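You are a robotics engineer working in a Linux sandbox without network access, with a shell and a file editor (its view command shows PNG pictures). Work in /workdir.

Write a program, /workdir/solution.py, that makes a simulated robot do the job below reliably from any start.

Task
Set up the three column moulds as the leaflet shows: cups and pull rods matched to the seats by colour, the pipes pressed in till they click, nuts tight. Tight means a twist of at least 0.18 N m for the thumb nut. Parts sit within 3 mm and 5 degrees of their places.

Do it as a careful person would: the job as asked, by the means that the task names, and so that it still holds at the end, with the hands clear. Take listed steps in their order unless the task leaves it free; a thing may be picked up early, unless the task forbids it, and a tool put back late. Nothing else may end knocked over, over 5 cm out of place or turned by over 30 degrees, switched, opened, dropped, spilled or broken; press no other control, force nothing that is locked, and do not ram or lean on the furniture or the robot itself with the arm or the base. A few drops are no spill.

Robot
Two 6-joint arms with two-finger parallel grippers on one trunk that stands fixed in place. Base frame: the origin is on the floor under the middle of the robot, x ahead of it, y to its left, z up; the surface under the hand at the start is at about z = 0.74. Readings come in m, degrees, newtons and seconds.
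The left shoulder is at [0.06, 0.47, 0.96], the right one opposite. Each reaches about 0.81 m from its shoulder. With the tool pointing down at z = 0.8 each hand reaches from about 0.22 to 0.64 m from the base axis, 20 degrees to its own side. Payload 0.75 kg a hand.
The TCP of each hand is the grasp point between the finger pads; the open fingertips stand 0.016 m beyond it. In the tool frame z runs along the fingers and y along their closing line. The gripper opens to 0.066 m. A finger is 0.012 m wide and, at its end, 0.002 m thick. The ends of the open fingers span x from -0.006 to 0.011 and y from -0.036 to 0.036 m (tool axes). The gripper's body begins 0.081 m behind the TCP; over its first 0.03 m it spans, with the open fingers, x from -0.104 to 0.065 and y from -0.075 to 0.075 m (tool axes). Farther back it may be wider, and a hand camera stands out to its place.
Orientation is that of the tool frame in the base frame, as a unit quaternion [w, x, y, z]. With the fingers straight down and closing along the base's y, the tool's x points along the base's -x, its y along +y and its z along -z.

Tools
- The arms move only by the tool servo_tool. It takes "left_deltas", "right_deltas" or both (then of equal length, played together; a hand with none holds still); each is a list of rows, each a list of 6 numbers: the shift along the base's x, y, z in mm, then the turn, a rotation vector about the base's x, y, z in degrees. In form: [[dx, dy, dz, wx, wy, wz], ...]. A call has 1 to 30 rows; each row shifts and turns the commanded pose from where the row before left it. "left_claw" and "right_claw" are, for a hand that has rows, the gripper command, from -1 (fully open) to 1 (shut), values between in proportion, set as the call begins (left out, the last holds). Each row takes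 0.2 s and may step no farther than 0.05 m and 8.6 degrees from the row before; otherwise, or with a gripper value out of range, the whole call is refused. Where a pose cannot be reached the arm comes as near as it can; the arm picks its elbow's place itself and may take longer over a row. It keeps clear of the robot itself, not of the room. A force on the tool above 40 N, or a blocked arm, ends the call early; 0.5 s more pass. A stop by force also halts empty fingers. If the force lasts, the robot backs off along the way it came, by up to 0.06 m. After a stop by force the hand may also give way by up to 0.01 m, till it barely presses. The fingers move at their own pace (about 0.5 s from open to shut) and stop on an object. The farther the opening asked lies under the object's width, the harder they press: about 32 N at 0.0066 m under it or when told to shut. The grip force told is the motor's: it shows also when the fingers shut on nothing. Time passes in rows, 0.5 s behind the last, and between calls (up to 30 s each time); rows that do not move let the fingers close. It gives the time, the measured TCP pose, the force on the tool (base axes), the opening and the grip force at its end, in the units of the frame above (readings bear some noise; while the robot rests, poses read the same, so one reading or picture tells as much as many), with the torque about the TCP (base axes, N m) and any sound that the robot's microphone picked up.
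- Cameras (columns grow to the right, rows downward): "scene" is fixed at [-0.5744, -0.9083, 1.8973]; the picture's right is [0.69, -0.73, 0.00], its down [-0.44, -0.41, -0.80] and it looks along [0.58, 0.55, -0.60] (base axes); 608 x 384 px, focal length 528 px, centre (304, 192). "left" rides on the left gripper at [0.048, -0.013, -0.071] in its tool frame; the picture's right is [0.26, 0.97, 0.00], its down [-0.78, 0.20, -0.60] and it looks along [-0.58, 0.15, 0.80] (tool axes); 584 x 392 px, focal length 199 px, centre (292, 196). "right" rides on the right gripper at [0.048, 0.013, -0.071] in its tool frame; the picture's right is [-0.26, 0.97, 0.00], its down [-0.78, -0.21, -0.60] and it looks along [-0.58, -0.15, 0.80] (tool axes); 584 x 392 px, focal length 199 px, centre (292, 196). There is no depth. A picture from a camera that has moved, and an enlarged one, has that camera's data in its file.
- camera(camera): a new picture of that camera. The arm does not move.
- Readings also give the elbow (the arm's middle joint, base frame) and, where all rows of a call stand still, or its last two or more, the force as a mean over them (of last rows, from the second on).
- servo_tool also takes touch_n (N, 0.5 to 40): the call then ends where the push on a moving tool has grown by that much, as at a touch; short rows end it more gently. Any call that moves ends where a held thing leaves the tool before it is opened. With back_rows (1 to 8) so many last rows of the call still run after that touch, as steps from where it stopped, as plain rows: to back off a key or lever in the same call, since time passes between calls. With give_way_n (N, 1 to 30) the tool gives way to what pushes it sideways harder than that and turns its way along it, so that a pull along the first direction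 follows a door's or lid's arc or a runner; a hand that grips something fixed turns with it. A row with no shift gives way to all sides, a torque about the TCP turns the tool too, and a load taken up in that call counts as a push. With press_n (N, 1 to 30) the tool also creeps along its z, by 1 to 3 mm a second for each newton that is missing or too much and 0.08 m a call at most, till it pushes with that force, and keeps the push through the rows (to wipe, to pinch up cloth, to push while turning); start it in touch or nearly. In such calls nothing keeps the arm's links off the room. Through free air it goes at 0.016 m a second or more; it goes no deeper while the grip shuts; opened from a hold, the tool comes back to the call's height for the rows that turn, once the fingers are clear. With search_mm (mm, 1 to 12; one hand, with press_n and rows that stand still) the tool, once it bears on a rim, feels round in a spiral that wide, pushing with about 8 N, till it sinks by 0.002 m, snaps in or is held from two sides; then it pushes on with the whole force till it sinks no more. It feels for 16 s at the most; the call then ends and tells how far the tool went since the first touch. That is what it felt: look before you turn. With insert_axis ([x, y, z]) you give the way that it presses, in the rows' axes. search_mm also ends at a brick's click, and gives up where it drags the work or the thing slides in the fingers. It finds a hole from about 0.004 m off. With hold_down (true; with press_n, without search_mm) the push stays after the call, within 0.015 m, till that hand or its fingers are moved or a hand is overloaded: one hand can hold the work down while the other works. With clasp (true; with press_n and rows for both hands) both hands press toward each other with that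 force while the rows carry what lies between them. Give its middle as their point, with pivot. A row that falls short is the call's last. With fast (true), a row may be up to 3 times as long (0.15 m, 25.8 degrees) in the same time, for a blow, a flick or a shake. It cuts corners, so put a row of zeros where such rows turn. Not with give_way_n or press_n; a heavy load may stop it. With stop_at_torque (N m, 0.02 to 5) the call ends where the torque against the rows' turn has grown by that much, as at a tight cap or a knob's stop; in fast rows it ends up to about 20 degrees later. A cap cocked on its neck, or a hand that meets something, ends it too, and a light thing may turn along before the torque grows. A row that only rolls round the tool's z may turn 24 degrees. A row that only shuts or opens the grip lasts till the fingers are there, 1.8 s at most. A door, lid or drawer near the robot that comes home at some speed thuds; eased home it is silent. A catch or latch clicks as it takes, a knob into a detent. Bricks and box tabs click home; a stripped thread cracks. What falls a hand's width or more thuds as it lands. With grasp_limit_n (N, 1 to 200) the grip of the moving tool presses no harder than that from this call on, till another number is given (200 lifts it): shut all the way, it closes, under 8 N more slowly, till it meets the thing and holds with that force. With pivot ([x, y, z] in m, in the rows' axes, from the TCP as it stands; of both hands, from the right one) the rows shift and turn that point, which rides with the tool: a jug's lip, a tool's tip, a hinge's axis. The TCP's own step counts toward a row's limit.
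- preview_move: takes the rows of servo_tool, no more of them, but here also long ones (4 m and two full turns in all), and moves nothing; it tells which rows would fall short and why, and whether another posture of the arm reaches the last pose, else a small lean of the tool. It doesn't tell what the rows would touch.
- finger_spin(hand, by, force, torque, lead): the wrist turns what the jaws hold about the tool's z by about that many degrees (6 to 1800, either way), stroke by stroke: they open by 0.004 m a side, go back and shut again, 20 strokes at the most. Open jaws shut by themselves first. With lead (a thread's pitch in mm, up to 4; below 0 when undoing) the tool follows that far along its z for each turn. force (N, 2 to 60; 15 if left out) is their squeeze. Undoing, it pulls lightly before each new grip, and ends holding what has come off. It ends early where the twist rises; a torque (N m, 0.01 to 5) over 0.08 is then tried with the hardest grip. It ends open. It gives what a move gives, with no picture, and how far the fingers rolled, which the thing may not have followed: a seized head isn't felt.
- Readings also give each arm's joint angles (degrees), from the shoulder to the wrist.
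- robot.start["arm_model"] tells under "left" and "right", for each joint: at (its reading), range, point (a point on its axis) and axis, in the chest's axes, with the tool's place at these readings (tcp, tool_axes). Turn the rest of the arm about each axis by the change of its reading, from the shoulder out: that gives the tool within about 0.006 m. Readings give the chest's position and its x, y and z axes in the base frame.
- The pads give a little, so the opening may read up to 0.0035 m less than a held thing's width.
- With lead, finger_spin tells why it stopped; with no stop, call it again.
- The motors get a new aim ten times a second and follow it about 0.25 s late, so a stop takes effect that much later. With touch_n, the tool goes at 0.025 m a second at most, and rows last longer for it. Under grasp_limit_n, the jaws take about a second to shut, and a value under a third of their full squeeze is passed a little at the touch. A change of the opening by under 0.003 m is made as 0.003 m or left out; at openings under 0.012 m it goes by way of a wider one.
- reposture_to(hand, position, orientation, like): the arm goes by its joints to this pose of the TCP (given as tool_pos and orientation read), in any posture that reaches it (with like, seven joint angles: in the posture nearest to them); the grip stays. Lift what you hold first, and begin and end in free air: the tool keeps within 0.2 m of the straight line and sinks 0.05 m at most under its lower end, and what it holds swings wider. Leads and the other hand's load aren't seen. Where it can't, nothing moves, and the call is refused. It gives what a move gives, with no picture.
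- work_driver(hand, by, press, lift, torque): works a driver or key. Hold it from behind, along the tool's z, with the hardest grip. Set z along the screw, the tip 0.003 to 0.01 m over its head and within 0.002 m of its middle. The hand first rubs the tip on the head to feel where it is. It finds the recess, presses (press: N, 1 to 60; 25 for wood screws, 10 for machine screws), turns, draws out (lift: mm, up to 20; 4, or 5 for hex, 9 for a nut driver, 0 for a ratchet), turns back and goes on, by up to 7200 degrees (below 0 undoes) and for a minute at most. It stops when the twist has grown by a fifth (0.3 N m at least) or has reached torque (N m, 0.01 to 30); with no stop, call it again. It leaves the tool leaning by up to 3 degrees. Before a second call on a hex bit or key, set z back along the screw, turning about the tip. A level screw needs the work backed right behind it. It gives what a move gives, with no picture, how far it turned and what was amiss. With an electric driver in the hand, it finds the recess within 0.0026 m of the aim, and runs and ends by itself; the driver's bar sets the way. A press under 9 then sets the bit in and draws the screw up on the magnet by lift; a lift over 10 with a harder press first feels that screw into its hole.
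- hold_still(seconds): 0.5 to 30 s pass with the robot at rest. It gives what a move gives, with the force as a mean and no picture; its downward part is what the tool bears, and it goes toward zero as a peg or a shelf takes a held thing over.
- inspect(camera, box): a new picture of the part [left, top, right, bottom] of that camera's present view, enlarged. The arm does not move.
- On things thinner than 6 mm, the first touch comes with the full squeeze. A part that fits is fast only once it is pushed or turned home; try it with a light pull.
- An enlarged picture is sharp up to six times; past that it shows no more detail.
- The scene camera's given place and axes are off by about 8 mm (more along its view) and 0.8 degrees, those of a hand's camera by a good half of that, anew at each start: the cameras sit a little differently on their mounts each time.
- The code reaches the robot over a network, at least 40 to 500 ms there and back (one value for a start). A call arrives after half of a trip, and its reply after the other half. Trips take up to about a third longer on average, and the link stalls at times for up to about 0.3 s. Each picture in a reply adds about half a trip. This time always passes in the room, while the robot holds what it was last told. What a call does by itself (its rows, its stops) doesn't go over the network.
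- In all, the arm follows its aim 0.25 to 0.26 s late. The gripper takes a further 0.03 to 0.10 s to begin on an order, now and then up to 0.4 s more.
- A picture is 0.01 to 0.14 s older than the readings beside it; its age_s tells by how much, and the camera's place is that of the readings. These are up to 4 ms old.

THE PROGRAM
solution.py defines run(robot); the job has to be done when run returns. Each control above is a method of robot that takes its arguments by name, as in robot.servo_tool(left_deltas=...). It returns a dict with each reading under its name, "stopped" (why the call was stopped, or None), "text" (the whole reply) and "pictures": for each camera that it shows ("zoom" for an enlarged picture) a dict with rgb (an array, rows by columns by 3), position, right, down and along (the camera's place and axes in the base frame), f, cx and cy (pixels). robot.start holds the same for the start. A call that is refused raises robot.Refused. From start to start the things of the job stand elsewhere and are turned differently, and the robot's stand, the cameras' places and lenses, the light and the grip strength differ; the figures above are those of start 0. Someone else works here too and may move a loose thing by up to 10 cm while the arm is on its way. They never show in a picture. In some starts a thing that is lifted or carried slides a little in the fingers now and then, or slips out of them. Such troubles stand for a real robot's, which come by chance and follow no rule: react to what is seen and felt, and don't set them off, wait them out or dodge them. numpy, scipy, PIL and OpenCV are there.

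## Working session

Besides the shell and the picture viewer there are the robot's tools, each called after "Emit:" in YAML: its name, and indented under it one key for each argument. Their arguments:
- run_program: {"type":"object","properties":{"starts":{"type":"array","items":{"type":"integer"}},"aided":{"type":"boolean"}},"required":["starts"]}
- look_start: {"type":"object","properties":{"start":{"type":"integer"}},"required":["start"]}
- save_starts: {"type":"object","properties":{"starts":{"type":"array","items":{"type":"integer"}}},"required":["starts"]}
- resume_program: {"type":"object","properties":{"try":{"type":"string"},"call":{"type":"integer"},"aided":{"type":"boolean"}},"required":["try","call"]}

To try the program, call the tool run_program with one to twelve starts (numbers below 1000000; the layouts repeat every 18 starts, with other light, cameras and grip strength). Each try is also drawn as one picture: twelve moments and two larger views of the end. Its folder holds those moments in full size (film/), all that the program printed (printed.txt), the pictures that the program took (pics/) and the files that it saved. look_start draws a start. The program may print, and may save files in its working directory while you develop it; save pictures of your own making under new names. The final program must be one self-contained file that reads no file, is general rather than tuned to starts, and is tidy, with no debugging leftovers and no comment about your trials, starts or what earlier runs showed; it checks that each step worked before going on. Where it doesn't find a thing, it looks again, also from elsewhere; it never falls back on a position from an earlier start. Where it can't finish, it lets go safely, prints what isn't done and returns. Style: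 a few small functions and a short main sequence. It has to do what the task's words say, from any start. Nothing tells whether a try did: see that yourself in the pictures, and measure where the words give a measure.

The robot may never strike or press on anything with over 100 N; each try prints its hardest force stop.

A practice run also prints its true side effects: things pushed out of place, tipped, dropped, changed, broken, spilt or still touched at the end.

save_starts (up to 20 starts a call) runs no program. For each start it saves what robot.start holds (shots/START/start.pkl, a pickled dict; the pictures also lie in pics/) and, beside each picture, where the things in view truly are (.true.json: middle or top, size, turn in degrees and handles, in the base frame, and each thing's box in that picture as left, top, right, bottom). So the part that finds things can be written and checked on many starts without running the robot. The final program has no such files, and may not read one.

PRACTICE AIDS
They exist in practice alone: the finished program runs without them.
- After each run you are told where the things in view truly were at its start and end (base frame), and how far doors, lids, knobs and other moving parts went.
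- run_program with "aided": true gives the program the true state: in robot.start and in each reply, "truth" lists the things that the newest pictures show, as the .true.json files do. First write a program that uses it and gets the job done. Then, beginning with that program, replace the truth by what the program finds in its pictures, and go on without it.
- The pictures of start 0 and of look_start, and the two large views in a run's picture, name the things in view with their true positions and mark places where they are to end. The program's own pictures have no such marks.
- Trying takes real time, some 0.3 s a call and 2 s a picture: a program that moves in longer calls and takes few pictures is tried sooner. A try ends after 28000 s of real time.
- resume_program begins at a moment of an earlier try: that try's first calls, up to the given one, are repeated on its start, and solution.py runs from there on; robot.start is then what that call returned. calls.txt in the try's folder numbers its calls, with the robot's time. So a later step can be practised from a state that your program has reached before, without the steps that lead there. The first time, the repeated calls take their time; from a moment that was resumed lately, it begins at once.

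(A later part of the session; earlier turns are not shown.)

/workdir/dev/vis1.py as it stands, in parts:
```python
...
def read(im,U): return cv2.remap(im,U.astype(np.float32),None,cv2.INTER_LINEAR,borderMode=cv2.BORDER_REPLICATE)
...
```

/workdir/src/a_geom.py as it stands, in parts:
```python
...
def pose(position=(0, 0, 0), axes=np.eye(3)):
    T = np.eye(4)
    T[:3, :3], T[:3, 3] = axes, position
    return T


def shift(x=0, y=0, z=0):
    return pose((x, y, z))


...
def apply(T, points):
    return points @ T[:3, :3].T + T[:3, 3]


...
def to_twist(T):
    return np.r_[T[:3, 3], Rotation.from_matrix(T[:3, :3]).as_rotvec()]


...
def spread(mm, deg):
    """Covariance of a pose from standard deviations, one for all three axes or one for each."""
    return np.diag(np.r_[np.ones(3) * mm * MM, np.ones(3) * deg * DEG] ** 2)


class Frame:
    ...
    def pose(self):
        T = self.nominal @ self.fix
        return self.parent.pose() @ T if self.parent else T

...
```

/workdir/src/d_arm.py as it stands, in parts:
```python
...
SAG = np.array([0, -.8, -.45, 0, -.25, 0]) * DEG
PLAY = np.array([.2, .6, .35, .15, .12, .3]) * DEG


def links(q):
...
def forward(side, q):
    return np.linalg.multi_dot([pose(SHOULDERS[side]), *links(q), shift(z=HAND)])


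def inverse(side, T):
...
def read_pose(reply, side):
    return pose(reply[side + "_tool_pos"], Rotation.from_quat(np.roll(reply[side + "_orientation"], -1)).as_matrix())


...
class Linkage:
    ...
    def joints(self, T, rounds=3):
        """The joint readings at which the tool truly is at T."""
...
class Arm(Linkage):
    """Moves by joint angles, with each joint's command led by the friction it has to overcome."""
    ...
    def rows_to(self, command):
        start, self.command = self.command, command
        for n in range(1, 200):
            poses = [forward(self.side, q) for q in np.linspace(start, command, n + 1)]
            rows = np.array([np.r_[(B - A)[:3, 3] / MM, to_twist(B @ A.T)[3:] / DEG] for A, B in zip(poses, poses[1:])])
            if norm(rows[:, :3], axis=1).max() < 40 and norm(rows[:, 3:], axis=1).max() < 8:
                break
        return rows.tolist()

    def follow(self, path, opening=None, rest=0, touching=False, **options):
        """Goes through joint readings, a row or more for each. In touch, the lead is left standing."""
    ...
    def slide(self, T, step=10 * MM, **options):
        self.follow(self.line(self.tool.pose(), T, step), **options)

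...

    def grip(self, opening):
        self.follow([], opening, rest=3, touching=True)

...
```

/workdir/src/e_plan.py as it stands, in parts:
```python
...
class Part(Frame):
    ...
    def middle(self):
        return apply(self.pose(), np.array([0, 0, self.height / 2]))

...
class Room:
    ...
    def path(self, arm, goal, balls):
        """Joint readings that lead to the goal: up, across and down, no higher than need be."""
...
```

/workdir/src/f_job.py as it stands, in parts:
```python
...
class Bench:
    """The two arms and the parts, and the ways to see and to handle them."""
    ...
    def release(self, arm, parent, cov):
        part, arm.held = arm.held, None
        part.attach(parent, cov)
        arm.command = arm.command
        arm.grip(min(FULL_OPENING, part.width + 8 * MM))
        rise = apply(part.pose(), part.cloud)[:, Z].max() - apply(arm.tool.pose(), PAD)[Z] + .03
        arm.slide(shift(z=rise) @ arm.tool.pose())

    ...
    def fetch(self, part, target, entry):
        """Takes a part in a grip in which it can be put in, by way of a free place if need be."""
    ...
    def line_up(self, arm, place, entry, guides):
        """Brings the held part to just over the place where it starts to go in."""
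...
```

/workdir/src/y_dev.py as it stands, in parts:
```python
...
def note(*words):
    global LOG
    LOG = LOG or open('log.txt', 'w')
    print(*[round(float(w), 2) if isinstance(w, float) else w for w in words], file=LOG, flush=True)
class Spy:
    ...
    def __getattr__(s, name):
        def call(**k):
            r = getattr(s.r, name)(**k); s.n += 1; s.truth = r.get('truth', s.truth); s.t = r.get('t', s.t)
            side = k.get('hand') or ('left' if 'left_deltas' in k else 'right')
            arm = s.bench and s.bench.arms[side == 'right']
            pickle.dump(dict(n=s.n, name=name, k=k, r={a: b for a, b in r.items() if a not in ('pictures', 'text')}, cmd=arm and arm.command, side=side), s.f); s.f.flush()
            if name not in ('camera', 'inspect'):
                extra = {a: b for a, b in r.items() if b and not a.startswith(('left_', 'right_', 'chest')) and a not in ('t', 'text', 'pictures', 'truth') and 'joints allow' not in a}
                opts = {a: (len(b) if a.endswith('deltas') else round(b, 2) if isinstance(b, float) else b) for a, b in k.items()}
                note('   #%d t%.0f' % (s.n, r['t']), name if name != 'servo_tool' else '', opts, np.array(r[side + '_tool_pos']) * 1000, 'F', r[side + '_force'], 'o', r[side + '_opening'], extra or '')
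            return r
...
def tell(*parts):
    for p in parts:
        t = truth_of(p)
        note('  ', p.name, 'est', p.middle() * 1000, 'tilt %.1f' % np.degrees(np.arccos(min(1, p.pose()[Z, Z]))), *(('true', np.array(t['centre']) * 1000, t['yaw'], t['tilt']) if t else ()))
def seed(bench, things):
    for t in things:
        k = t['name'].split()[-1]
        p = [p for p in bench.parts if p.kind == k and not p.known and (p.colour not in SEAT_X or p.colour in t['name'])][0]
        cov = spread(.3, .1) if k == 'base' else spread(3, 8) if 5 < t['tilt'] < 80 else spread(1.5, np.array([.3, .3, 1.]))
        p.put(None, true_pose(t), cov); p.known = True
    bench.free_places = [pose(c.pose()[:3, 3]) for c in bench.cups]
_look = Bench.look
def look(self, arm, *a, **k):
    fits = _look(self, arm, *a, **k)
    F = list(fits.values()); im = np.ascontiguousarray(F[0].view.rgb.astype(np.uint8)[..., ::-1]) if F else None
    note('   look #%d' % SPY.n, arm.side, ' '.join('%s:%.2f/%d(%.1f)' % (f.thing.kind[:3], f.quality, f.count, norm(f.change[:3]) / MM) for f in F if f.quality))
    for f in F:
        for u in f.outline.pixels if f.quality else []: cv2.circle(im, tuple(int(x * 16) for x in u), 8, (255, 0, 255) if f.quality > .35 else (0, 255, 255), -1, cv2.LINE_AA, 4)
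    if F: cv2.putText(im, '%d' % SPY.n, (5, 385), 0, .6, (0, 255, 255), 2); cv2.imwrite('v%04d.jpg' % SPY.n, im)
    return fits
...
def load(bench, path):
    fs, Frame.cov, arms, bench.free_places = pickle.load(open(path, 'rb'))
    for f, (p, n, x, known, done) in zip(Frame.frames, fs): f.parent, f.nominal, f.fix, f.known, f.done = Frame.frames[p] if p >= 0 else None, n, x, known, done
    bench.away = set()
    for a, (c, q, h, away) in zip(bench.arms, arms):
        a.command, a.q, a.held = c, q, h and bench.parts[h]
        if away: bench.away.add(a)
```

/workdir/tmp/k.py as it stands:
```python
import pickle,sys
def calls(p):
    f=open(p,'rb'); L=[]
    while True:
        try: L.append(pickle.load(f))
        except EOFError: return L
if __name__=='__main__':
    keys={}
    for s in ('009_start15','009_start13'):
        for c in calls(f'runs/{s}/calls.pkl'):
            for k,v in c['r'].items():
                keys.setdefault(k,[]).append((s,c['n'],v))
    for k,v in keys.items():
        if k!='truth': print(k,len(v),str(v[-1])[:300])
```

```bash
cd /workdir; sed -n '1,/^    return J/p' tmp/kid.py > tmp/kid3.py; cat >> tmp/kid3.py <<'E'
np.set_printoptions(suppress=True,precision=2,linewidth=220,formatter={'float':lambda v:'%6.2f'%v})
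for s,rngs in (('009_start15',((110,119),(142,148),(168,176))),('009_start13',((95,101),))):
    C={c['n']:c for c in calls(f'runs/{s}/calls.pkl')}
    for a,b in rngs:
        pc=pq=None; print(s)
        for n in range(a,b+1):
            c=C[n]
            if c['name']!='servo_tool': continue
            side=c['side']; q=inverse(side,read_pose(c['r'],side))/DEG; cm=c['cmd']/DEG
            print(n,'t%.1f'%c['r']['t'],'dc',(cm-pc) if pc is not None else q,'dq',q-pq if pq is not None else q*0,'c-q',cm-q)
            pc,pq=cm,q
E
python3 tmp/kid3.py
```

```text
009_start15
110 t167.9 dc [ 31.45  43.24  56.95   4.86  70.54  -0.66] dq [  0.00   0.00   0.00   0.00   0.00  -0.00] c-q [  0.89  -2.37   2.10  -2.65  -2.42   0.89]
112 t170.2 dc [  0.40   0.68   1.78  -0.31  -2.44   0.67] dq [  0.79  -0.13   3.15  -1.65  -3.36   0.82] c-q [  0.50  -1.56   0.72  -1.31  -1.50   0.75]
114 t172.3 dc [  0.04   0.35   0.56  -0.11  -0.81   0.12] dq [  0.25  -0.03   1.22  -0.53  -1.67   0.21] c-q [  0.29  -1.18   0.06  -0.89  -0.64   0.66]
115 t173.5 dc [ -0.00   0.90   0.11  -0.00  -0.16  -0.00] dq [  0.02  -0.08   0.61  -0.77  -0.81   0.62] c-q [  0.27  -0.20  -0.44  -0.12   0.01   0.04]
116 t174.8 dc [ -0.00   0.24  -0.70   0.16   0.24  -0.60] dq [ -0.01   0.24   0.01   0.08   0.24  -0.62] c-q [  0.28  -0.19  -1.15  -0.04   0.00   0.06]
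117 t176.0 dc [ -0.00  -0.00   0.00  -0.16  -0.00   0.60] dq [  0.09   0.04  -0.24  -0.21   0.11   0.53] c-q [  0.19  -0.23  -0.91   0.01  -0.11   0.13]
118 t177.2 dc [ -0.04  -0.14   0.00   0.30  -0.00  -0.60] dq [  0.09   0.08  -0.74  -0.00   0.76   0.23] c-q [  0.06  -0.45  -0.17   0.31  -0.88  -0.70]
119 t180.4 dc [ -0.38   1.87   3.28  -0.03  -4.55   0.05] dq [ -0.26  -0.08   2.02   0.36  -5.35  -0.86] c-q [ -0.06   1.50   1.09  -0.08  -0.08   0.21]
009_start15
142 t226.9 dc [-51.43  69.73  23.36  -8.20  45.18  16.45] dq [ -0.00   0.00   0.00  -0.00   0.00   0.00] c-q [ -0.60  -6.43  11.86  -0.51 -13.42  -1.62]
143 t228.1 dc [  0.01   0.10  -0.03  -0.35  -0.11   0.05] dq [ -0.54  -3.48   8.49   0.03  -8.95  -1.24] c-q [ -0.05  -2.85   3.35  -0.89  -4.58  -0.33]
144 t229.3 dc [  0.40   0.01  -0.01  -0.00   0.00  -0.00] dq [ -0.00  -0.82   2.08  -0.26  -2.44  -0.44] c-q [  0.35  -2.02   1.26  -0.63  -2.14   0.11]
145 t230.5 dc [  0.00   0.00  -0.00  -0.00   0.00   0.60] dq [  0.33   0.01  -0.05  -1.15  -0.16   1.09] c-q [  0.02  -2.03   1.31   0.52  -1.98  -0.37]
146 t231.7 dc [ -0.40   0.00  -0.00   0.30   0.00  -0.60] dq [ -0.21  -0.41   0.86   1.50  -1.53  -1.15] c-q [ -0.17  -1.62   0.44  -0.68  -0.45   0.17]
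147 t232.9 dc [  0.14   0.00  -0.00  -0.30   0.00   0.60] dq [ -0.01  -0.34   0.92  -1.18  -0.45   1.06] c-q [ -0.02  -1.27  -0.48   0.20   0.00  -0.29]
148 t235.9 dc [  0.29   3.17   1.63  -1.46  -3.50   1.69] dq [  0.18   0.64   2.62  -1.82  -3.91   1.47] c-q [  0.09   1.25  -1.47   0.55   0.42  -0.07]
009_start15
168 t274.6 dc [-47.63  58.94  39.53  -4.03  49.40  15.63] dq [ -0.00   0.00   0.00  -0.00   0.00   0.00] c-q [ -0.49  -2.45   3.95  -2.33  -5.03  -0.02]
170 t276.6 dc [  0.02  -0.90   0.38  -0.09  -0.68   0.76] dq [ -0.17  -0.93   3.01  -1.82  -3.66   1.21] c-q [ -0.30  -2.42   1.33  -0.60  -2.06  -0.47]
171 t277.9 dc [ -0.00   0.06   0.07  -0.02  -0.12  -0.57] dq [ -0.15  -0.24   0.21  -0.27  -0.41  -0.74] c-q [ -0.15  -2.12   1.20  -0.35  -1.77  -0.30]
172 t279.1 dc [  0.24   0.00  -0.00   0.00   0.00  -0.00] dq [  0.01  -0.71   1.13  -0.09  -1.04  -0.08] c-q [  0.08  -1.41   0.06  -0.26  -0.72  -0.23]
173 t280.3 dc [  0.16   0.00  -0.01   0.00   0.01   0.35] dq [ -0.01  -0.13   0.26  -0.24  -0.32   0.03] c-q [  0.24  -1.28  -0.20  -0.02  -0.40   0.09]
174 t281.5 dc [ -0.00   0.62  -0.52   0.30   0.00   0.19] dq [ -0.00   0.04  -0.15   0.18  -0.08   0.07] c-q [  0.25  -0.71  -0.58   0.10  -0.32   0.20]
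175 t282.7 dc [ -0.00   0.40   0.23  -0.24   0.24  -0.18] dq [  0.11  -0.10   0.45   0.10  -0.44   0.00] c-q [  0.13  -0.20  -0.80  -0.23   0.36   0.02]
176 t285.7 dc [ -0.18   1.89   2.57  -0.88  -4.15   1.34] dq [  0.06   1.21   2.27  -1.55  -3.60   1.45] c-q [ -0.10   0.48  -0.50   0.45  -0.19  -0.09]
009_start13
95 t163.8 dc [-62.44  64.97  33.36  33.88  44.80 130.55] dq [ -0.00   0.00   0.00   0.00   0.00   0.00] c-q [ -0.62   0.42  -0.72   1.88  -0.21  -0.16]
96 t165.1 dc [  0.01   0.05  -0.59   0.06  -0.14   0.37] dq [ -0.47   0.55  -1.08   1.40   0.42  -0.02] c-q [ -0.15  -0.08  -0.23   0.54  -0.77   0.23]
97 t166.5 dc [  0.28  -0.00   0.70  -0.00  -0.03   0.19] dq [  0.01  -0.01   1.55   0.86  -1.44  -0.52] c-q [  0.13  -0.07  -1.08  -0.33   0.65   0.94]
98 t167.8 dc [  0.12  -0.00  -0.70  -0.30   0.23   0.02] dq [  0.01   0.15  -1.71  -0.92   1.79   1.05] c-q [  0.24  -0.22  -0.07   0.29  -0.91  -0.10]
99 t169.2 dc [  0.00  -0.10   0.70   0.29  -0.25  -0.58] dq [  0.05   0.02   0.61   0.43  -1.01  -0.48] c-q [  0.20  -0.34   0.03   0.15  -0.15  -0.19]
100 t170.6 dc [  0.00  -0.19   0.00  -0.00   0.24   0.58] dq [ -0.01  -0.06   0.64   0.13  -0.10  -0.05] c-q [  0.21  -0.47  -0.61   0.03   0.19   0.43]
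101 t173.5 dc [  0.01   1.96   2.18   2.45  -3.27  -3.97] dq [ -0.01   1.38   1.63   2.32  -2.50  -3.27] c-q [  0.24   0.11  -0.06   0.15  -0.59  -0.27]
```

```bash
cd /workdir; sed -n '1,/^    return J/p' tmp/kid.py > tmp/kid3.py; cat >> tmp/kid3.py <<'E'
np.set_printoptions(suppress=True,precision=2,linewidth=220,formatter={'float':lambda v:'%6.2f'%v})
for s,rngs in (('009_start15',((110,119),(168,176))),('009_start13',((95,101),))):
    C={c['n']:c for c in calls(f'runs/{s}/calls.pkl')}
    for a,b in rngs:
        pc=pq=None; print(s)
        for n in range(a,b+1):
            c=C[n]
            if c['name']!='servo_tool': continue
            side=c['side']; q=inverse(side,read_pose(c['r'],side))/DEG; cm=c['cmd']/DEG
            j=np.delete(c['r'][side+'_joint angles'],2)
            print(n,'j',j,'q-j',q-j,'c-j',cm-j)
print(C[101]['r'])
E
python3 tmp/kid3.py | cut -c1-900; cat dev/kin0.py | head -60
```

```text
009_start15
110 j [ 31.40  32.00  68.10   4.90  70.60  -0.60] q-j [  0.05  11.24 -11.15  -0.04  -0.06  -0.06] c-j [  0.94   8.87  -9.05  -2.69  -2.48   0.83]
112 j [ 32.20  31.90  71.30   3.20  67.30   0.10] q-j [  0.04  11.20 -11.19   0.02  -0.12   0.06] c-j [  0.54   9.65 -10.47  -1.30  -1.62   0.81]
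114 j [ 32.50  31.80  72.60   2.70  65.50   0.30] q-j [ -0.01  11.28 -11.27  -0.02   0.01   0.07] c-j [  0.28  10.10 -11.21  -0.91  -0.63   0.73]
115 j [ 32.50  31.80  73.10   2.00  64.80   0.80] q-j [  0.01  11.20 -11.16  -0.09  -0.10   0.19] c-j [  0.28  11.00 -11.61  -0.21  -0.09   0.23]
116 j [ 32.50  32.00  73.10   2.00  65.10   0.30] q-j [  0.00  11.24 -11.16  -0.01  -0.16   0.06] c-j [  0.28  11.05 -12.30  -0.05  -0.16   0.12]
117 j [ 32.60  32.10  72.90   1.70  65.10   1.00] q-j [ -0.01  11.17 -11.19   0.08  -0.05  -0.11] c-j [  0.18  10.95 -12.10   0.09  -0.16   0.02]
118 j [ 32.60  32.20  72.10   1.90  66.00   1.00] q-j [  0.08  11.15 -11.13  -0.12  -0.18   0.12] c-j [  0.14  10.71 -11.30   0.19  -1.06  -0.58]
119 j [ 32.40  32.00  74.20   2.20  60.50   0.10] q-j [  0.02  11.27 -11.21  -0.06  -0.03   0.16] c-j [ -0.04  12.78 -10.13  -0.14  -0.11   0.37]
009_start15
168 j [ 47.60  47.80  50.70   4.10  49.50 -15.80] q-j [-95.23  11.14 -11.17  -8.13  -0.10  31.43] c-j [-95.73   8.68  -7.22 -10.46  -5.14  31.40]
170 j [ 47.80  46.90  53.50   5.80  46.00 -16.90] q-j [-95.61  11.10 -10.97 -11.65  -0.26  33.73] c-j [-95.91   8.68  -9.64 -12.25  -2.32  33.27]
171 j [ 48.00  46.60  53.80   6.10  45.50 -16.20] q-j [-95.96  11.16 -11.06 -12.22  -0.17  32.29] c-j [-96.11   9.04  -9.87 -12.57  -1.94  31.99]
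172 j [ 48.00  45.80  55.20   6.20  44.10 -16.00] q-j [-95.95  11.25 -11.33 -12.41   0.19  32.02] c-j [-95.87   9.84 -11.27 -12.67  -0.54  31.79]
173 j [ 48.00  45.80  55.20   6.40  44.10 -16.00] q-j [-95.95  11.12 -11.07 -12.85  -0.13  32.05] c-j [-95.71   9.85 -11.27 -12.87  -0.53  32.14]
174 j [ 47.90  45.70  55.20   6.30  43.90 -16.20] q-j [-95.86  11.27 -11.22 -12.57  -0.01  32.32] c-j [-95.61  10.56 -11.80 -12.47  -0.33  32.53]
175 j [ 47.80  45.70  55.40   6.20  43.70 -16.10] q-j [-95.64  11.16 -10.97 -12.38  -0.25  32.22] c-j [-95.51  10.96 -11.77 -12.61   0.11  32.25]
176 j [ 47.80  46.90  57.70   7.60  40.00 -17.50] q-j [-95.59  11.17 -11.00 -15.33  -0.15  35.07] c-j [-95.69  11.65 -11.50 -14.89  -0.34  34.99]
009_start13
95 j [ 62.40  53.60  44.90 -34.10  44.50 -130.30] q-j [-124.84  11.37 -11.54  67.98   0.30 260.85] c-j [-125.46  11.79 -12.27  69.85   0.09 260.68]
96 j [ 62.90  54.20  43.60 -35.40  45.00 -130.50] q-j [-125.81  11.32 -11.32  70.68   0.22 261.03] c-j [-125.95  11.24 -11.56  71.22  -0.55 261.25]
97 j [ 62.90  54.40  44.90 -36.10  43.90 -130.10] q-j [-125.80  11.11 -11.08  72.24  -0.12 260.10] c-j [-125.67  11.04 -12.15  71.91   0.53 261.05]
98 j [ 62.90  54.30  43.60 -35.30  45.40 -130.90] q-j [-125.79  11.36 -11.48  70.52   0.17 261.96] c-j [-125.55  11.14 -11.55  70.81  -0.74 261.86]
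99 j [ 62.90  54.40  44.00 -35.90  44.50 -130.40] q-j [-125.74  11.27 -11.27  71.55   0.06 260.97] c-j [-125.55  10.93 -11.25  71.70  -0.09 260.78]
100 j [ 62.90  54.40  44.50 -35.90  44.50 -130.50] q-j [-125.76  11.21 -11.13  71.67  -0.05 261.02] c-j [-125.54  10.75 -11.74  71.70   0.14 261.46]
101 j [ 62.90  55.80  46.20 -38.10  41.90 -127.30] q-j [-125.77  11.19 -11.20  76.19   0.06 254.56] c-j [-125.53  11.30 -11.26  76.35  -0.53 254.28]
{'stopped': None, 't': 173.5, 'left_tool_pos': [0.4518, -0.1141, 0.8836], 'left_orientation': [0.097, 0.881, -0.242, 0.395], 'left_force': [-1.9, 1.0, 2.1], 'left_torque': [0.03, 0.1, 0.03], 'left_opening': 0.0428, 'left_gripper_force': 29.5, 'left_joint angles': [62.9, 55.8, 0.0, 46.2, -38.1, 41.9, -127.3], 'left_elbow': [0.188, 0.2191, 1.079], 'right_tool_pos': [0.2728, -0.3946, 1.0903], 'right_orientation': [0.047, -0.022, 0.999, -0.006], 'right_force': [1.7, 1.8, 0.6], 'right_torque': [-0.03, 0.03, 0.04], 'right_opening': 0.0592, 'right_gripper_force': 0.0, 'right_joint angles': [21.8, -28.2, 0.0, 111.2, -2.5, 92.2, 18.9], 'right_elbow': [-0.023, -0.503, 1.253], "left joints allow a turn about the tool's z of": [40.0, -300.0], 'chest position': [0.0, 0.0001, 0.96], 'chest axes': [[1.0, 0.0, 0.0], [0.0, 1.0, 0.0], [0.0, 0.0, 1.0]], 'truth': [{'name': 'column mould base', 'centre': [0.
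import numpy as np, pickle
from scipy.spatial.transform import Rotation as Ro
def rx(a): c,s=np.cos(a),np.sin(a); return np.array([[1,0,0],[0,c,-s],[0,s,c]])
def ry(a): c,s=np.cos(a),np.sin(a); return np.array([[c,0,s],[0,1,0],[-s,0,c]])
def rz(a): c,s=np.cos(a),np.sin(a); return np.array([[c,-s,0],[s,c,0],[0,0,1]])
def quat(q): return Ro.from_quat([q[1],q[2],q[3],q[0]]).as_matrix()
D=np.pi/180
L1,L2,L3=.30594,.3,.1997
SH={'left':np.array([.06,.47,.96]),'right':np.array([.06,-.47,.96])}
def ori(yaw,lean): return rz(yaw*D)@ry(np.pi-lean*D)
def fk(side,q):
    A=rz(q[0])@ry(q[1]); B=A@ry(q[2]); R=B@rz(q[3])@ry(q[4])@rz(q[5])
    return SH[side]+L1*A[:,2]+L2*B[:,2]+L3*R[:,2],R
def ik(side,p,R):
    w=p-L3*R[:,2]-SH[side]; d=np.linalg.norm(w)
    q0=np.arctan2(w[1],w[0])
    q2=np.arccos(np.clip((d*d-L1*L1-L2*L2)/(2*L1*L2),-1,1))
    q1=np.arctan2(np.hypot(w[0],w[1]),w[2])-np.arctan2(L2*np.sin(q2),L1+L2*np.cos(q2))
    M=(rz(q0)@ry(q1+q2)).T@R
    return np.array([q0,q1,q2,np.arctan2(M[1,2],M[0,2]),np.arccos(M[2,2]),np.arctan2(M[2,1],-M[2,0])])
class Arm:
    def __init__(s,robot,side,log):
        s.r,s.side,s.log=robot,side,log
        s.last=robot.start
        s.p=np.array(s.last[side+'_tool_pos']);s.R=quat(s.last[side+'_orientation'])
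    def go(s,p,R,step=.04,**k):
        p=np.array(p,float)
        w=Ro.from_matrix(R@s.R.T).as_rotvec(degrees=True);d=p-s.p
        n=int(max(np.linalg.norm(d)/step,np.linalg.norm(w)/8)+1)
        row=[float(v) for v in np.r_[d*1000,w]/n]
        q0=ik(s.side,s.p,s.R)
        r=s.r.servo_tool(**{s.side+'_deltas':[row]*n},**k)
        s.p,s.R,s.last=p,R,r
        s.log.append(dict(kind='move',side=s.side,cp=p,cR=R,q0=q0,r=r,k=k))
        if r['stopped']: print('stopped',r['stopped'])
        return r
    def pic(s,tag='',at=None,zoom=1,cam=None):
        cam=cam or s.side
        if at is None: r=s.r.camera(camera=cam); P=r['pictures'][cam]
        else:
            P=s.P;d=np.array(at)-P['position']
            u=P['cx']+P['f']*(d@P['right'])/(d@P['along']);v=P['cy']+P['f']*(d@P['down'])/(d@P['along'])
            w,h=292/zoom,196/zoom
            u=np.clip(u,w,584-w);v=np.clip(v,h,392-h)
            r=s.r.inspect(camera=cam,box=[int(u-w),int(v-h),int(u+w),int(v+h)]);P=r['pictures']['zoom']
        if at is None: s.P=P
        s.log.append(dict(kind='pic',side=s.side,P=P,r=s.last,tag=tag,zoom=zoom,cp=s.p,cR=s.R,keys=list(r.keys())))
        return P
class Arm2(Arm):
    def goq(s,q,n=None,**k):
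        q0=ik(s.side,s.p,s.R);p1,R1=fk(s.side,q)
        n=n or int(max(abs(q-q0).max()/(7*D),np.linalg.norm(p1-s.p)/.035,Ro.from_matrix(R1@s.R.T).magnitude()/(6.5*D)))+1
        rows=[]
        for i in range(1,n+1):
            p,R=fk(s.side,q0+(q-q0)*i/n)
            rows.append([float(v) for v in np.r_[(p-s.p)*1000,Ro.from_matrix(R@s.R.T).as_rotvec(degrees=True)]]);s.p,s.R=p,R
        r=s.last=s.r.servo_tool(**{s.side+'_deltas':rows},**k)
        s.log.append(dict(kind='move',side=s.side,cp=s.p,cR=s.R,q0=q0,r=r,k=k,n=n))
        for key in r:
            if 'reach' in key or key=='stopped' and r[key]: print(key,r[key])
```

```bash
cd /workdir; sed -n '1,/^    return J/p' tmp/kid.py > tmp/kid3.py; cat >> tmp/kid3.py <<'E'
np.set_printoptions(suppress=True,precision=2,linewidth=220,formatter={'float':lambda v:'%5.2f'%v})
for s,rngs in (('009_start15',((110,119),(142,148),(168,176))),('009_start13',((95,101),(82,87)))):
    C={c['n']:c for c in calls(f'runs/{s}/calls.pkl')}
    for a,b in rngs:
        pc=pq=None; print(s)
        for n in range(a,b+1):
            c=C[n]
            if c['name']!='servo_tool': continue
            side=c['side']; q=inverse(side,read_pose(c['r'],side))/DEG; cm=c['cmd']/DEG
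            T=forward(side,c['cmd'])
            for row in c['k'][side+'_deltas'][::-1]:
                T=pose(T[:3,3]-np.array(row[:3])*MM, Rotation.from_rotvec(-np.array(row[3:])*DEG).as_matrix()@T[:3,:3])
            dc=cm-inverse(side,T)/DEG
            if pq is not None: print(n,len(c['k'][side+'_deltas']),'dc',dc,'dq',q-pq,'dq-dc',q-pq-dc, 'miss',q-(cm-SAG/DEG))
            pc,pq=cm,q
E
python3 tmp/kid3.py | cut -c1-900
```

```text
009_start15
112 4 dc [ 1.11  0.02  3.44 -2.04 -3.81  1.55] dq [ 0.79 -0.13  3.15 -1.65 -3.36  0.82] dq-dc [-0.32 -0.15 -0.29  0.39  0.46 -0.73] miss [-0.50  0.76 -1.17  1.31  1.25 -0.75]
114 3 dc [ 0.16  0.35  1.11 -0.75 -1.60  0.37] dq [ 0.25 -0.03  1.22 -0.53 -1.67  0.21] dq-dc [ 0.09 -0.37  0.11  0.22 -0.07 -0.16] miss [-0.29  0.38 -0.51  0.89  0.39 -0.66]
115 2 dc [-0.00  0.91  0.49 -0.46 -0.71  0.36] dq [ 0.02 -0.08  0.61 -0.77 -0.81  0.62] dq-dc [ 0.02 -0.99  0.12 -0.32 -0.11  0.26] miss [-0.27 -0.60 -0.01  0.12 -0.26 -0.04]
116 2 dc [ 0.06  0.43 -0.92  0.23  0.47 -0.83] dq [-0.01  0.24  0.01  0.08  0.24 -0.62] dq-dc [-0.07 -0.19  0.93 -0.15 -0.23  0.21] miss [-0.28 -0.61  0.70  0.04 -0.25 -0.06]
117 2 dc [ 0.10  0.12 -0.56 -0.28  0.40  0.91] dq [ 0.09  0.04 -0.24 -0.21  0.11  0.53] dq-dc [-0.02 -0.08  0.32  0.07 -0.28 -0.38] miss [-0.19 -0.57  0.46 -0.01 -0.14 -0.13]
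118 2 dc [-0.02 -0.17 -0.10  0.39  0.01 -0.75] dq [ 0.09  0.08 -0.74 -0.00  0.76  0.23] dq-dc [ 0.11  0.25 -0.64 -0.40  0.75  0.98] miss [-0.06 -0.35 -0.28 -0.31  0.63  0.70]
119 12 dc [-0.60  1.84  3.78  0.46 -5.13 -0.47] dq [-0.26 -0.08  2.02  0.36 -5.35 -0.86] dq-dc [ 0.33 -1.91 -1.76 -0.09 -0.22 -0.38] miss [ 0.06 -2.30 -1.54  0.08 -0.17 -0.21]
009_start15
143 2 dc [-0.31 -2.74  6.69 -0.63 -7.94 -0.84] dq [-0.54 -3.48  8.49  0.03 -8.95 -1.24] dq-dc [-0.23 -0.73  1.80  0.66 -1.01 -0.40] miss [ 0.05  2.05 -3.80  0.89  4.33  0.33]
144 2 dc [ 0.60 -0.87  1.92 -0.70 -2.45  0.17] dq [-0.00 -0.82  2.08 -0.26 -2.44 -0.44] dq-dc [-0.60  0.04  0.16  0.44  0.01 -0.61] miss [-0.35  1.22 -1.71  0.63  1.89 -0.11]
145 2 dc [ 0.20 -0.40  0.76 -0.67 -1.04  1.04] dq [ 0.33  0.01 -0.05 -1.15 -0.16  1.09] dq-dc [ 0.12  0.41 -0.82 -0.48  0.89  0.05] miss [-0.02  1.23 -1.76 -0.52  1.73  0.37]
146 2 dc [-0.56 -0.46  0.95  1.03 -1.06 -1.22] dq [-0.21 -0.41  0.86  1.50 -1.53 -1.15] dq-dc [ 0.36  0.05 -0.09  0.47 -0.47  0.07] miss [ 0.17  0.82 -0.89  0.68  0.20 -0.17]
147 2 dc [ 0.15 -0.28  0.73 -1.07 -0.31  1.06] dq [-0.01 -0.34  0.92 -1.18 -0.45  1.06] dq-dc [-0.16 -0.06  0.19 -0.11 -0.14  0.01] miss [ 0.02  0.47  0.03 -0.20 -0.25  0.29]
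148 11 dc [ 0.34  3.23  1.44 -1.25 -3.36  1.04] dq [ 0.18  0.64  2.62 -1.82 -3.91  1.47] dq-dc [-0.16 -2.59  1.18 -0.56 -0.56  0.43] miss [-0.09 -2.05  1.02 -0.55 -0.67  0.07]
009_start15
170 3 dc [-0.30 -2.29  2.36 -1.99 -2.98  1.51] dq [-0.17 -0.93  3.01 -1.82 -3.66  1.21] dq-dc [ 0.12  1.35  0.64  0.17 -0.67 -0.31] miss [ 0.30  1.62 -1.78  0.60  1.81  0.47]
171 2 dc [-0.18 -0.66  0.75 -0.00 -0.92 -1.20] dq [-0.15 -0.24  0.21 -0.27 -0.41 -0.74] dq-dc [ 0.03  0.42 -0.54 -0.27  0.51  0.46] miss [ 0.15  1.32 -1.65  0.35  1.52  0.30]
172 2 dc [ 0.30 -0.52  0.81 -0.21 -0.82  0.09] dq [ 0.01 -0.71  1.13 -0.09 -1.04 -0.08] dq-dc [-0.29 -0.19  0.32  0.13 -0.22 -0.16] miss [-0.08  0.61 -0.51  0.26  0.47  0.23]
173 2 dc [ 0.23  0.05  0.04 -0.23 -0.20  0.45] dq [-0.01 -0.13  0.26 -0.24 -0.32  0.03] dq-dc [-0.23 -0.17  0.23 -0.01 -0.12 -0.42] miss [-0.24  0.48 -0.25  0.02  0.15 -0.09]
174 2 dc [ 0.10  0.76 -0.67  0.17  0.04  0.23] dq [-0.00  0.04 -0.15  0.18 -0.08  0.07] dq-dc [-0.10 -0.72  0.52  0.00 -0.12 -0.16] miss [-0.25 -0.09  0.13 -0.10  0.07 -0.20]
175 2 dc [-0.01  0.28  0.78 -0.09 -0.33 -0.31] dq [ 0.11 -0.10  0.45  0.10 -0.44  0.00] dq-dc [ 0.12 -0.38 -0.33  0.18 -0.11  0.32] miss [-0.13 -0.60  0.35  0.23 -0.61 -0.02]
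176 11 dc [-0.21  2.06  2.20 -1.17 -3.70  1.30] dq [ 0.06  1.21  2.27 -1.55 -3.60  1.45] dq-dc [ 0.27 -0.85  0.07 -0.39  0.10  0.15] miss [ 0.10 -1.28  0.05 -0.45 -0.06  0.09]
009_start13
96 2 dc [-0.29  0.79 -1.69  0.77  0.40  0.93] dq [-0.47  0.55 -1.08  1.40  0.42 -0.02] dq-dc [-0.18 -0.25  0.61  0.63  0.02 -0.95] miss [ 0.15 -0.72 -0.22 -0.54  0.52 -0.23]
97 2 dc [ 0.35 -0.03  1.64  0.55 -0.80 -0.37] dq [ 0.01 -0.01  1.55  0.86 -1.44 -0.52] dq-dc [-0.35  0.03 -0.09  0.31 -0.64 -0.15] miss [-0.13 -0.73  0.63  0.33 -0.90 -0.94]
98 2 dc [ 0.16  0.17 -1.76 -0.78  1.34  0.86] dq [ 0.01  0.15 -1.71 -0.92  1.79  1.05] dq-dc [-0.15 -0.02  0.05 -0.14  0.45  0.20] miss [-0.24 -0.58 -0.38 -0.29  0.66  0.10]
99 2 dc [ 0.05 -0.12  1.42  0.67 -1.02 -0.98] dq [ 0.05  0.02  0.61  0.43 -1.01 -0.48] dq-dc [-0.01  0.14 -0.81 -0.24  0.01  0.49] miss [-0.20 -0.46 -0.48 -0.15 -0.10  0.19]
100 2 dc [ 0.01 -0.31  0.34  0.12  0.25  0.29] dq [-0.01 -0.06  0.64  0.13 -0.10 -0.05] dq-dc [-0.02  0.25  0.30  0.01 -0.35 -0.34] miss [-0.21 -0.33  0.16 -0.03 -0.44 -0.43]
101 10 dc [ 0.05  2.12  1.26  1.86 -2.58 -3.19] dq [-0.01  1.38  1.63  2.32 -2.50 -3.27] dq-dc [-0.07 -0.74  0.37  0.46  0.08 -0.08] miss [-0.24 -0.91 -0.39 -0.15  0.34  0.27]
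009_start13
84 2 dc [-0.74  1.68 -1.13  2.02  2.44  0.71] dq [-0.68  1.70 -1.30  2.11  2.50  0.83] dq-dc [ 0.06  0.02 -0.16  0.09  0.06  0.12] miss [ 0.73 -1.52  1.01 -0.97 -1.46 -0.38]
85 2 dc [-0.38  0.61 -0.40  0.53  0.90 -0.00] dq [-0.32  0.45 -0.05  0.45  0.40 -0.01] dq-dc [ 0.06 -0.16  0.35 -0.08 -0.50 -0.01] miss [ 0.40 -1.06  0.96 -0.53 -1.06 -0.40]
86 2 dc [-0.14  0.32 -0.49  0.24  0.74  0.05] dq [-0.10  0.25 -0.29  0.21  0.63  0.02] dq-dc [ 0.04 -0.08  0.20 -0.04 -0.12 -0.04] miss [ 0.31 -0.81  0.67 -0.32 -0.44 -0.38]
87 5 dc [-0.03  2.97  1.18 -0.58 -3.45 -1.52] dq [-0.05  3.35  0.09 -0.44 -2.92 -1.13] dq-dc [-0.02  0.37 -1.09  0.14  0.52  0.39] miss [ 0.28 -0.31 -0.71 -0.21  0.30  0.25]
```

```bash
cd /workdir; diff runs/009_start15/solution.py solution.py; python3 - <<'E'
import sys;sys.path[:0]=['tmp']
from k import calls
import numpy as np
np.set_printoptions(suppress=True,precision=2,linewidth=200)
C={c['n']:c for c in calls('runs/009_start15/calls.pkl')}
for n in (142,143,144): print(n,np.array(C[n]['k']['left_deltas']).sum(0),C[n]['r']['left_tool_pos'],C[n]['r']['left_joint angles'],np.degrees(C[n]['cmd']))
E
```

```text
142 [ -4.58 -25.64  -6.83  -7.66  -3.91   4.41] [0.4928, -0.1052, 0.9022] [51.4, 58.6, 0.0, 34.5, 8.3, 45.3, -16.6] [-52.03  63.3   35.23  -8.7   31.75  14.82]
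143 [-0.91 -1.63  2.92 -3.69 -1.49  1.52] [0.4904, -0.1075, 0.9025] [52.0, 55.1, 0.0, 43.0, 8.2, 36.3, -15.2] [-52.02  63.41  35.2   -9.05  31.64  14.88]
144 [ 6.12  4.06  2.46 -1.4  -0.45  0.95] [0.4908, -0.1073, 0.903] [51.9, 54.2, 0.0, 45.1, 8.6, 33.9, -15.0] [-51.62  63.41  35.19  -9.05  31.65  14.87]
```

```bash
cd /workdir; python3 - <<'E'
import re
p='src/d_arm.py'; s=open(p).read()
s=s.replace("to_twist(B @ A.T)[3:]","to_twist(B @ inv(A))[3:]")
s=s.replace("PLAY = np.array([.2, .6, .35, .15, .12, .3]) * DEG\n","PLAY = np.array([.2, .6, .35, .15, .12, .3]) * DEG\nSTIFFNESS = np.array([80, 240, 230, 25, 37, 15])\n")
s=s.replace('''    def grip(self, opening):''','''    def yielding(self, q, point, force):
        """How far the joints have to be sent past q for this point of the tool to push straight down."""
        def height(q):
            return apply(forward(self.side, q), point)[Z]

        return -force * np.array([height(q + step) - height(q) for step in np.eye(6) * 1e-6]) * 1e6 / STIFFNESS

    def grip(self, opening):''')
open(p,'w').write(s)
p='src/y_dev.py'; s=open(p).read()
s=s.replace("r={a: b for a, b in r.items() if a not in ('pictures', 'text')}","r={a: b for a, b in r.items() if a not in ('pictures',)}")
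s=s.replace("'F', r[side + '_force'], 'o', r[side + '_opening'], extra or '')","'F', r.get(side + '_mean force', r[side + '_force']), 'o', '%.1f' % (r[side + '_opening'] * 1000), extra or '', 'CLICK' * ('click' in r['text']))")
s=s.replace("np.array(r[side + '_tool_pos']) * 1000,","np.array(r[side + '_tool_pos']) * 1000, 'miss', '[%s]' % ' '.join('%.2f' % v for v in (inverse(side, read_pose(r, side)) - arm.goal) / DEG) if arm and hasattr(arm, 'goal') else '',")
s=s.replace("_look = Bench.look","_follow = Arm.follow\ndef follow(self, path, *a, **k):\n    if len(path): self.goal = path[-1]\n    return _follow(self, path, *a, **k)\nArm.follow = follow\n_look = Bench.look")
s=s.replace("    for t in things:\n        k = t['name'].split()[-1]\n","    for t in things:\n        k = t['name'].split()[-1]\n        if k == 'tray': continue\n")
open(p,'w').write(s)
E
cat > src/z_exp.py <<'E'
def run(robot):
    global SPY
    import json
    SPY = robot = Spy(robot); st = os.getcwd().split('start')[1]
    b = SPY.bench = Bench(robot)
    seed(b, json.load(open(f'/workdir/shots/{int(st) % 18}/pics/000_scene.true.json'))['things'])
    for arm in b.arms: b.look(arm, picture=robot.start['pictures'][arm.side])
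    todo = sorted(b.pipes, key=lambda p: (p.pose()[Z, Z] < .5, p.middle()[X]))
    for cup, pipe in zip(b.cups[:2], todo):
        place = lambda: b.base.pose() @ shift(SEAT_X[cup.colour] * MM, ROW_Y * MM, BOARD_TOP * MM)
        arm = b.fetch(cup, place(), .008); tell(cup)
        aim = b.line_up(arm, place, .008, []); tell(cup)
        arm.slide(aim(-.004), 3 * MM, rest=1, touching=True)
        note('seated', to_twist(inv(place()) @ cup.pose()) / UNITS); tell(cup, b.base)
        b.release(arm, b.base, spread(1, .5)); b.look(arm, [cup]); note('seen', to_twist(inv(place()) @ cup.pose()) / UNITS); tell(cup, b.base)
        b.look(arm, [cup], cup.middle(), 3)
        place = lambda: cup.pose() @ shift(z=CUP_FLOOR * MM)
        arm = b.fetch(pipe, place(), .022); tell(pipe)
        aim = b.line_up(arm, place, .022, [cup]); tell(pipe)
        for z in (.018, .012, .007):
            arm.slide(aim(z), 3 * MM, rest=1, touching=True)
            note('lowered', to_twist(inv(place()) @ pipe.pose()) / UNITS); tell(pipe, cup, b.base)
        q = arm.joints(aim(.003)); zero = arm.command + q - arm.q
        point = apply(inv(arm.tool.pose()) @ pipe.pose(), np.array([0, 0, pipe.grip_height]))
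        for force in (5, 10, 15, 20, 25, 30, 20, 0):
            goal = zero + arm.yielding(q, point, force)
            rows = sum((arm.rows_to(c) for c in np.linspace(arm.command, goal, 4)[1:]), [])
            arm.goal = q
            arm.call('servo_tool', **{arm.side + '_deltas': rows + [[0] * 6] * 3})
            note('pressed', force, to_twist(inv(place()) @ pipe.pose()) / UNITS); tell(pipe, cup, b.base)
        b.release(arm, cup, spread(2, 1)); b.look(arm, [pipe]); note('seen', to_twist(inv(place()) @ pipe.pose()) / UNITS); tell(pipe, b.base)
E
./build y_dev.py z_exp.py
```

```text
(no output)
```

Emit:
run_program:
  starts: [15,13]
  aided: true

```text
start 15: the program ran to its end; ended at 215 s after 131 calls; force stops 0; side effects: none; picture: runs/010_start15/film.png
truly, at the start (base frame, m): column mould base middle [0.501, -0.102, 0.803], turned -89.0 degrees; pink base cup middle [0.369, -0.076, 0.756], turned 90.0 degrees; pink pull rod middle [0.596, -0.423, 0.833], turned 91.0 degrees; pouring collar middle [0.392, 0.148, 0.761], turned 84.0 degrees; yellow base cup middle [0.369, -0.156, 0.756], turned 90.0 degrees; yellow pull rod middle [0.376, -0.426, 0.833], turned 91.0 degrees; pouring collar middle [0.482, 0.149, 0.761], turned 4.0 degrees; blue base cup middle [0.369, 0.004, 0.756], turned 90.0 degrees; blue pull rod middle [0.441, -0.432, 0.833], turned 136.0 degrees; pouring collar middle [0.576, 0.13, 0.761], turned 84.0 degrees; wooden brace middle [0.485, -0.346, 0.749], turned -179.0 degrees; mould pipe middle [0.4, 0.23, 0.804], turned 84.0 degrees; mould pipe middle [0.492, 0.221, 0.804], turned 84.0 degrees; mould pipe middle [0.584, 0.212, 0.804], turned 84.0 degrees; thumb nut middle [0.289, -0.223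, 0.749], turned -163.0 degrees; thumb nut middle [0.393, -0.228, 0.753], turned 90.0 degrees
truly, at the end (base frame, m): column mould base middle [0.501, -0.102, 0.803], turned -89.0 degrees; pink base cup middle [0.503, -0.029, 0.776], turned -114.0 degrees; pink pull rod middle [0.596, -0.423, 0.833], turned 91.0 degrees; pouring collar middle [0.392, 0.148, 0.761], turned 84.0 degrees; yellow base cup middle [0.397, -0.186, 0.772], turned -86.0 degrees; yellow pull rod middle [0.376, -0.426, 0.833], turned 91.0 degrees; pouring collar middle [0.482, 0.149, 0.761], turned 4.0 degrees; blue base cup middle [0.369, 0.004, 0.756], turned 90.0 degrees; blue pull rod middle [0.441, -0.432, 0.833], turned 136.0 degrees; pouring collar middle [0.576, 0.13, 0.761], turned 84.0 degrees; wooden brace middle [0.485, -0.346, 0.749], turned -179.0 degrees; mould pipe middle [0.502, -0.029, 0.829], turned -115.0 degrees; mould pipe middle [0.39, -0.123, 0.767], turned 3.0 degrees; mould pipe middle [0.584, 0.212, 0.804], turned 84.0 degrees; thumb nut middle [0.289, -0.223, 0.749], turned -163.0 degrees; thumb nut middle [0.393, -0.228, 0.753], turned 90.0 degrees

start 13: the program crashed; ended at 116 s after 67 calls; force stops 0; side effects: none; picture: runs/010_start13/film.png
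truly, at the start (base frame, m): column mould base middle [0.457, -0.046, 0.803], turned -88.0 degrees; pink base cup middle [0.319, -0.026, 0.756], turned 90.0 degrees; pink pull rod middle [0.539, -0.388, 0.833], turned 86.0 degrees; pouring collar middle [0.335, 0.181, 0.761], turned 92.0 degrees; yellow base cup middle [0.329, -0.091, 0.756], turned -88.0 degrees; yellow pull rod middle [0.32, -0.373, 0.833], turned 86.0 degrees; pouring collar middle [0.435, 0.197, 0.761], turned 166.0 degrees; blue base cup middle [0.319, 0.054, 0.756], turned 90.0 degrees; blue pull rod middle [0.429, -0.381, 0.833], turned 86.0 degrees; pouring collar middle [0.519, 0.189, 0.761], turned 92.0 degrees; wooden brace middle [0.435, -0.303, 0.749], turned 176.0 degrees; mould pipe middle [0.332, 0.263, 0.804], turned 92.0 degrees; mould pipe middle [0.424, 0.267, 0.804], turned 92.0 degrees; mould pipe middle [0.516, 0.27, 0.804], turned 92.0 degrees; thumb nut middle [0.29, -0.151, 0.753], turned 176.0 degrees; thumb nut middle [0.343, -0.178, 0.753], turned 90.0 degrees
truly, at the end (base frame, m): column mould base middle [0.457, -0.046, 0.803], turned -88.0 degrees; pink base cup middle [0.458, 0.026, 0.776], turned 21.0 degrees; pink pull rod middle [0.539, -0.388, 0.833], turned 86.0 degrees; pouring collar middle [0.335, 0.181, 0.761], turned 92.0 degrees; yellow base cup middle [0.329, -0.029, 0.756], turned -90.0 degrees; yellow pull rod middle [0.32, -0.373, 0.833], turned 86.0 degrees; pouring collar middle [0.435, 0.197, 0.761], turned 166.0 degrees; blue base cup middle [0.319, 0.054, 0.756], turned 90.0 degrees; blue pull rod middle [0.429, -0.381, 0.833], turned 86.0 degrees; pouring collar middle [0.519, 0.189, 0.761], turned 92.0 degrees; wooden brace middle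 [0.435, -0.303, 0.749], turned 176.0 degrees; mould pipe middle [0.458, 0.026, 0.828], turned 51.0 degrees; mould pipe middle [0.424, 0.267, 0.804], turned 92.0 degrees; mould pipe middle [0.516, 0.27, 0.804], turned 92.0 degrees; thumb nut middle [0.29, -0.151, 0.753], turned 176.0 degrees; thumb nut middle [0.343, -0.178, 0.753], turned 90.0 degrees
Traceback (most recent call last):
  File "solution.py", line 934, in run
    arm = b.fetch(cup, place(), .008); tell(cup)
  File "solution.py", line 833, in fetch
    self.pick(plan[0], part, plan[1])
    ~~~~~~~~~^^^^^^^^^^^^^^^^^^^^^^^^
  File "solution.py", line 779, in pick
    raise Trouble(f"the fingers did not close on the {part.name}")
<run_path>.Trouble: the fingers did not close on the yellow cup
```

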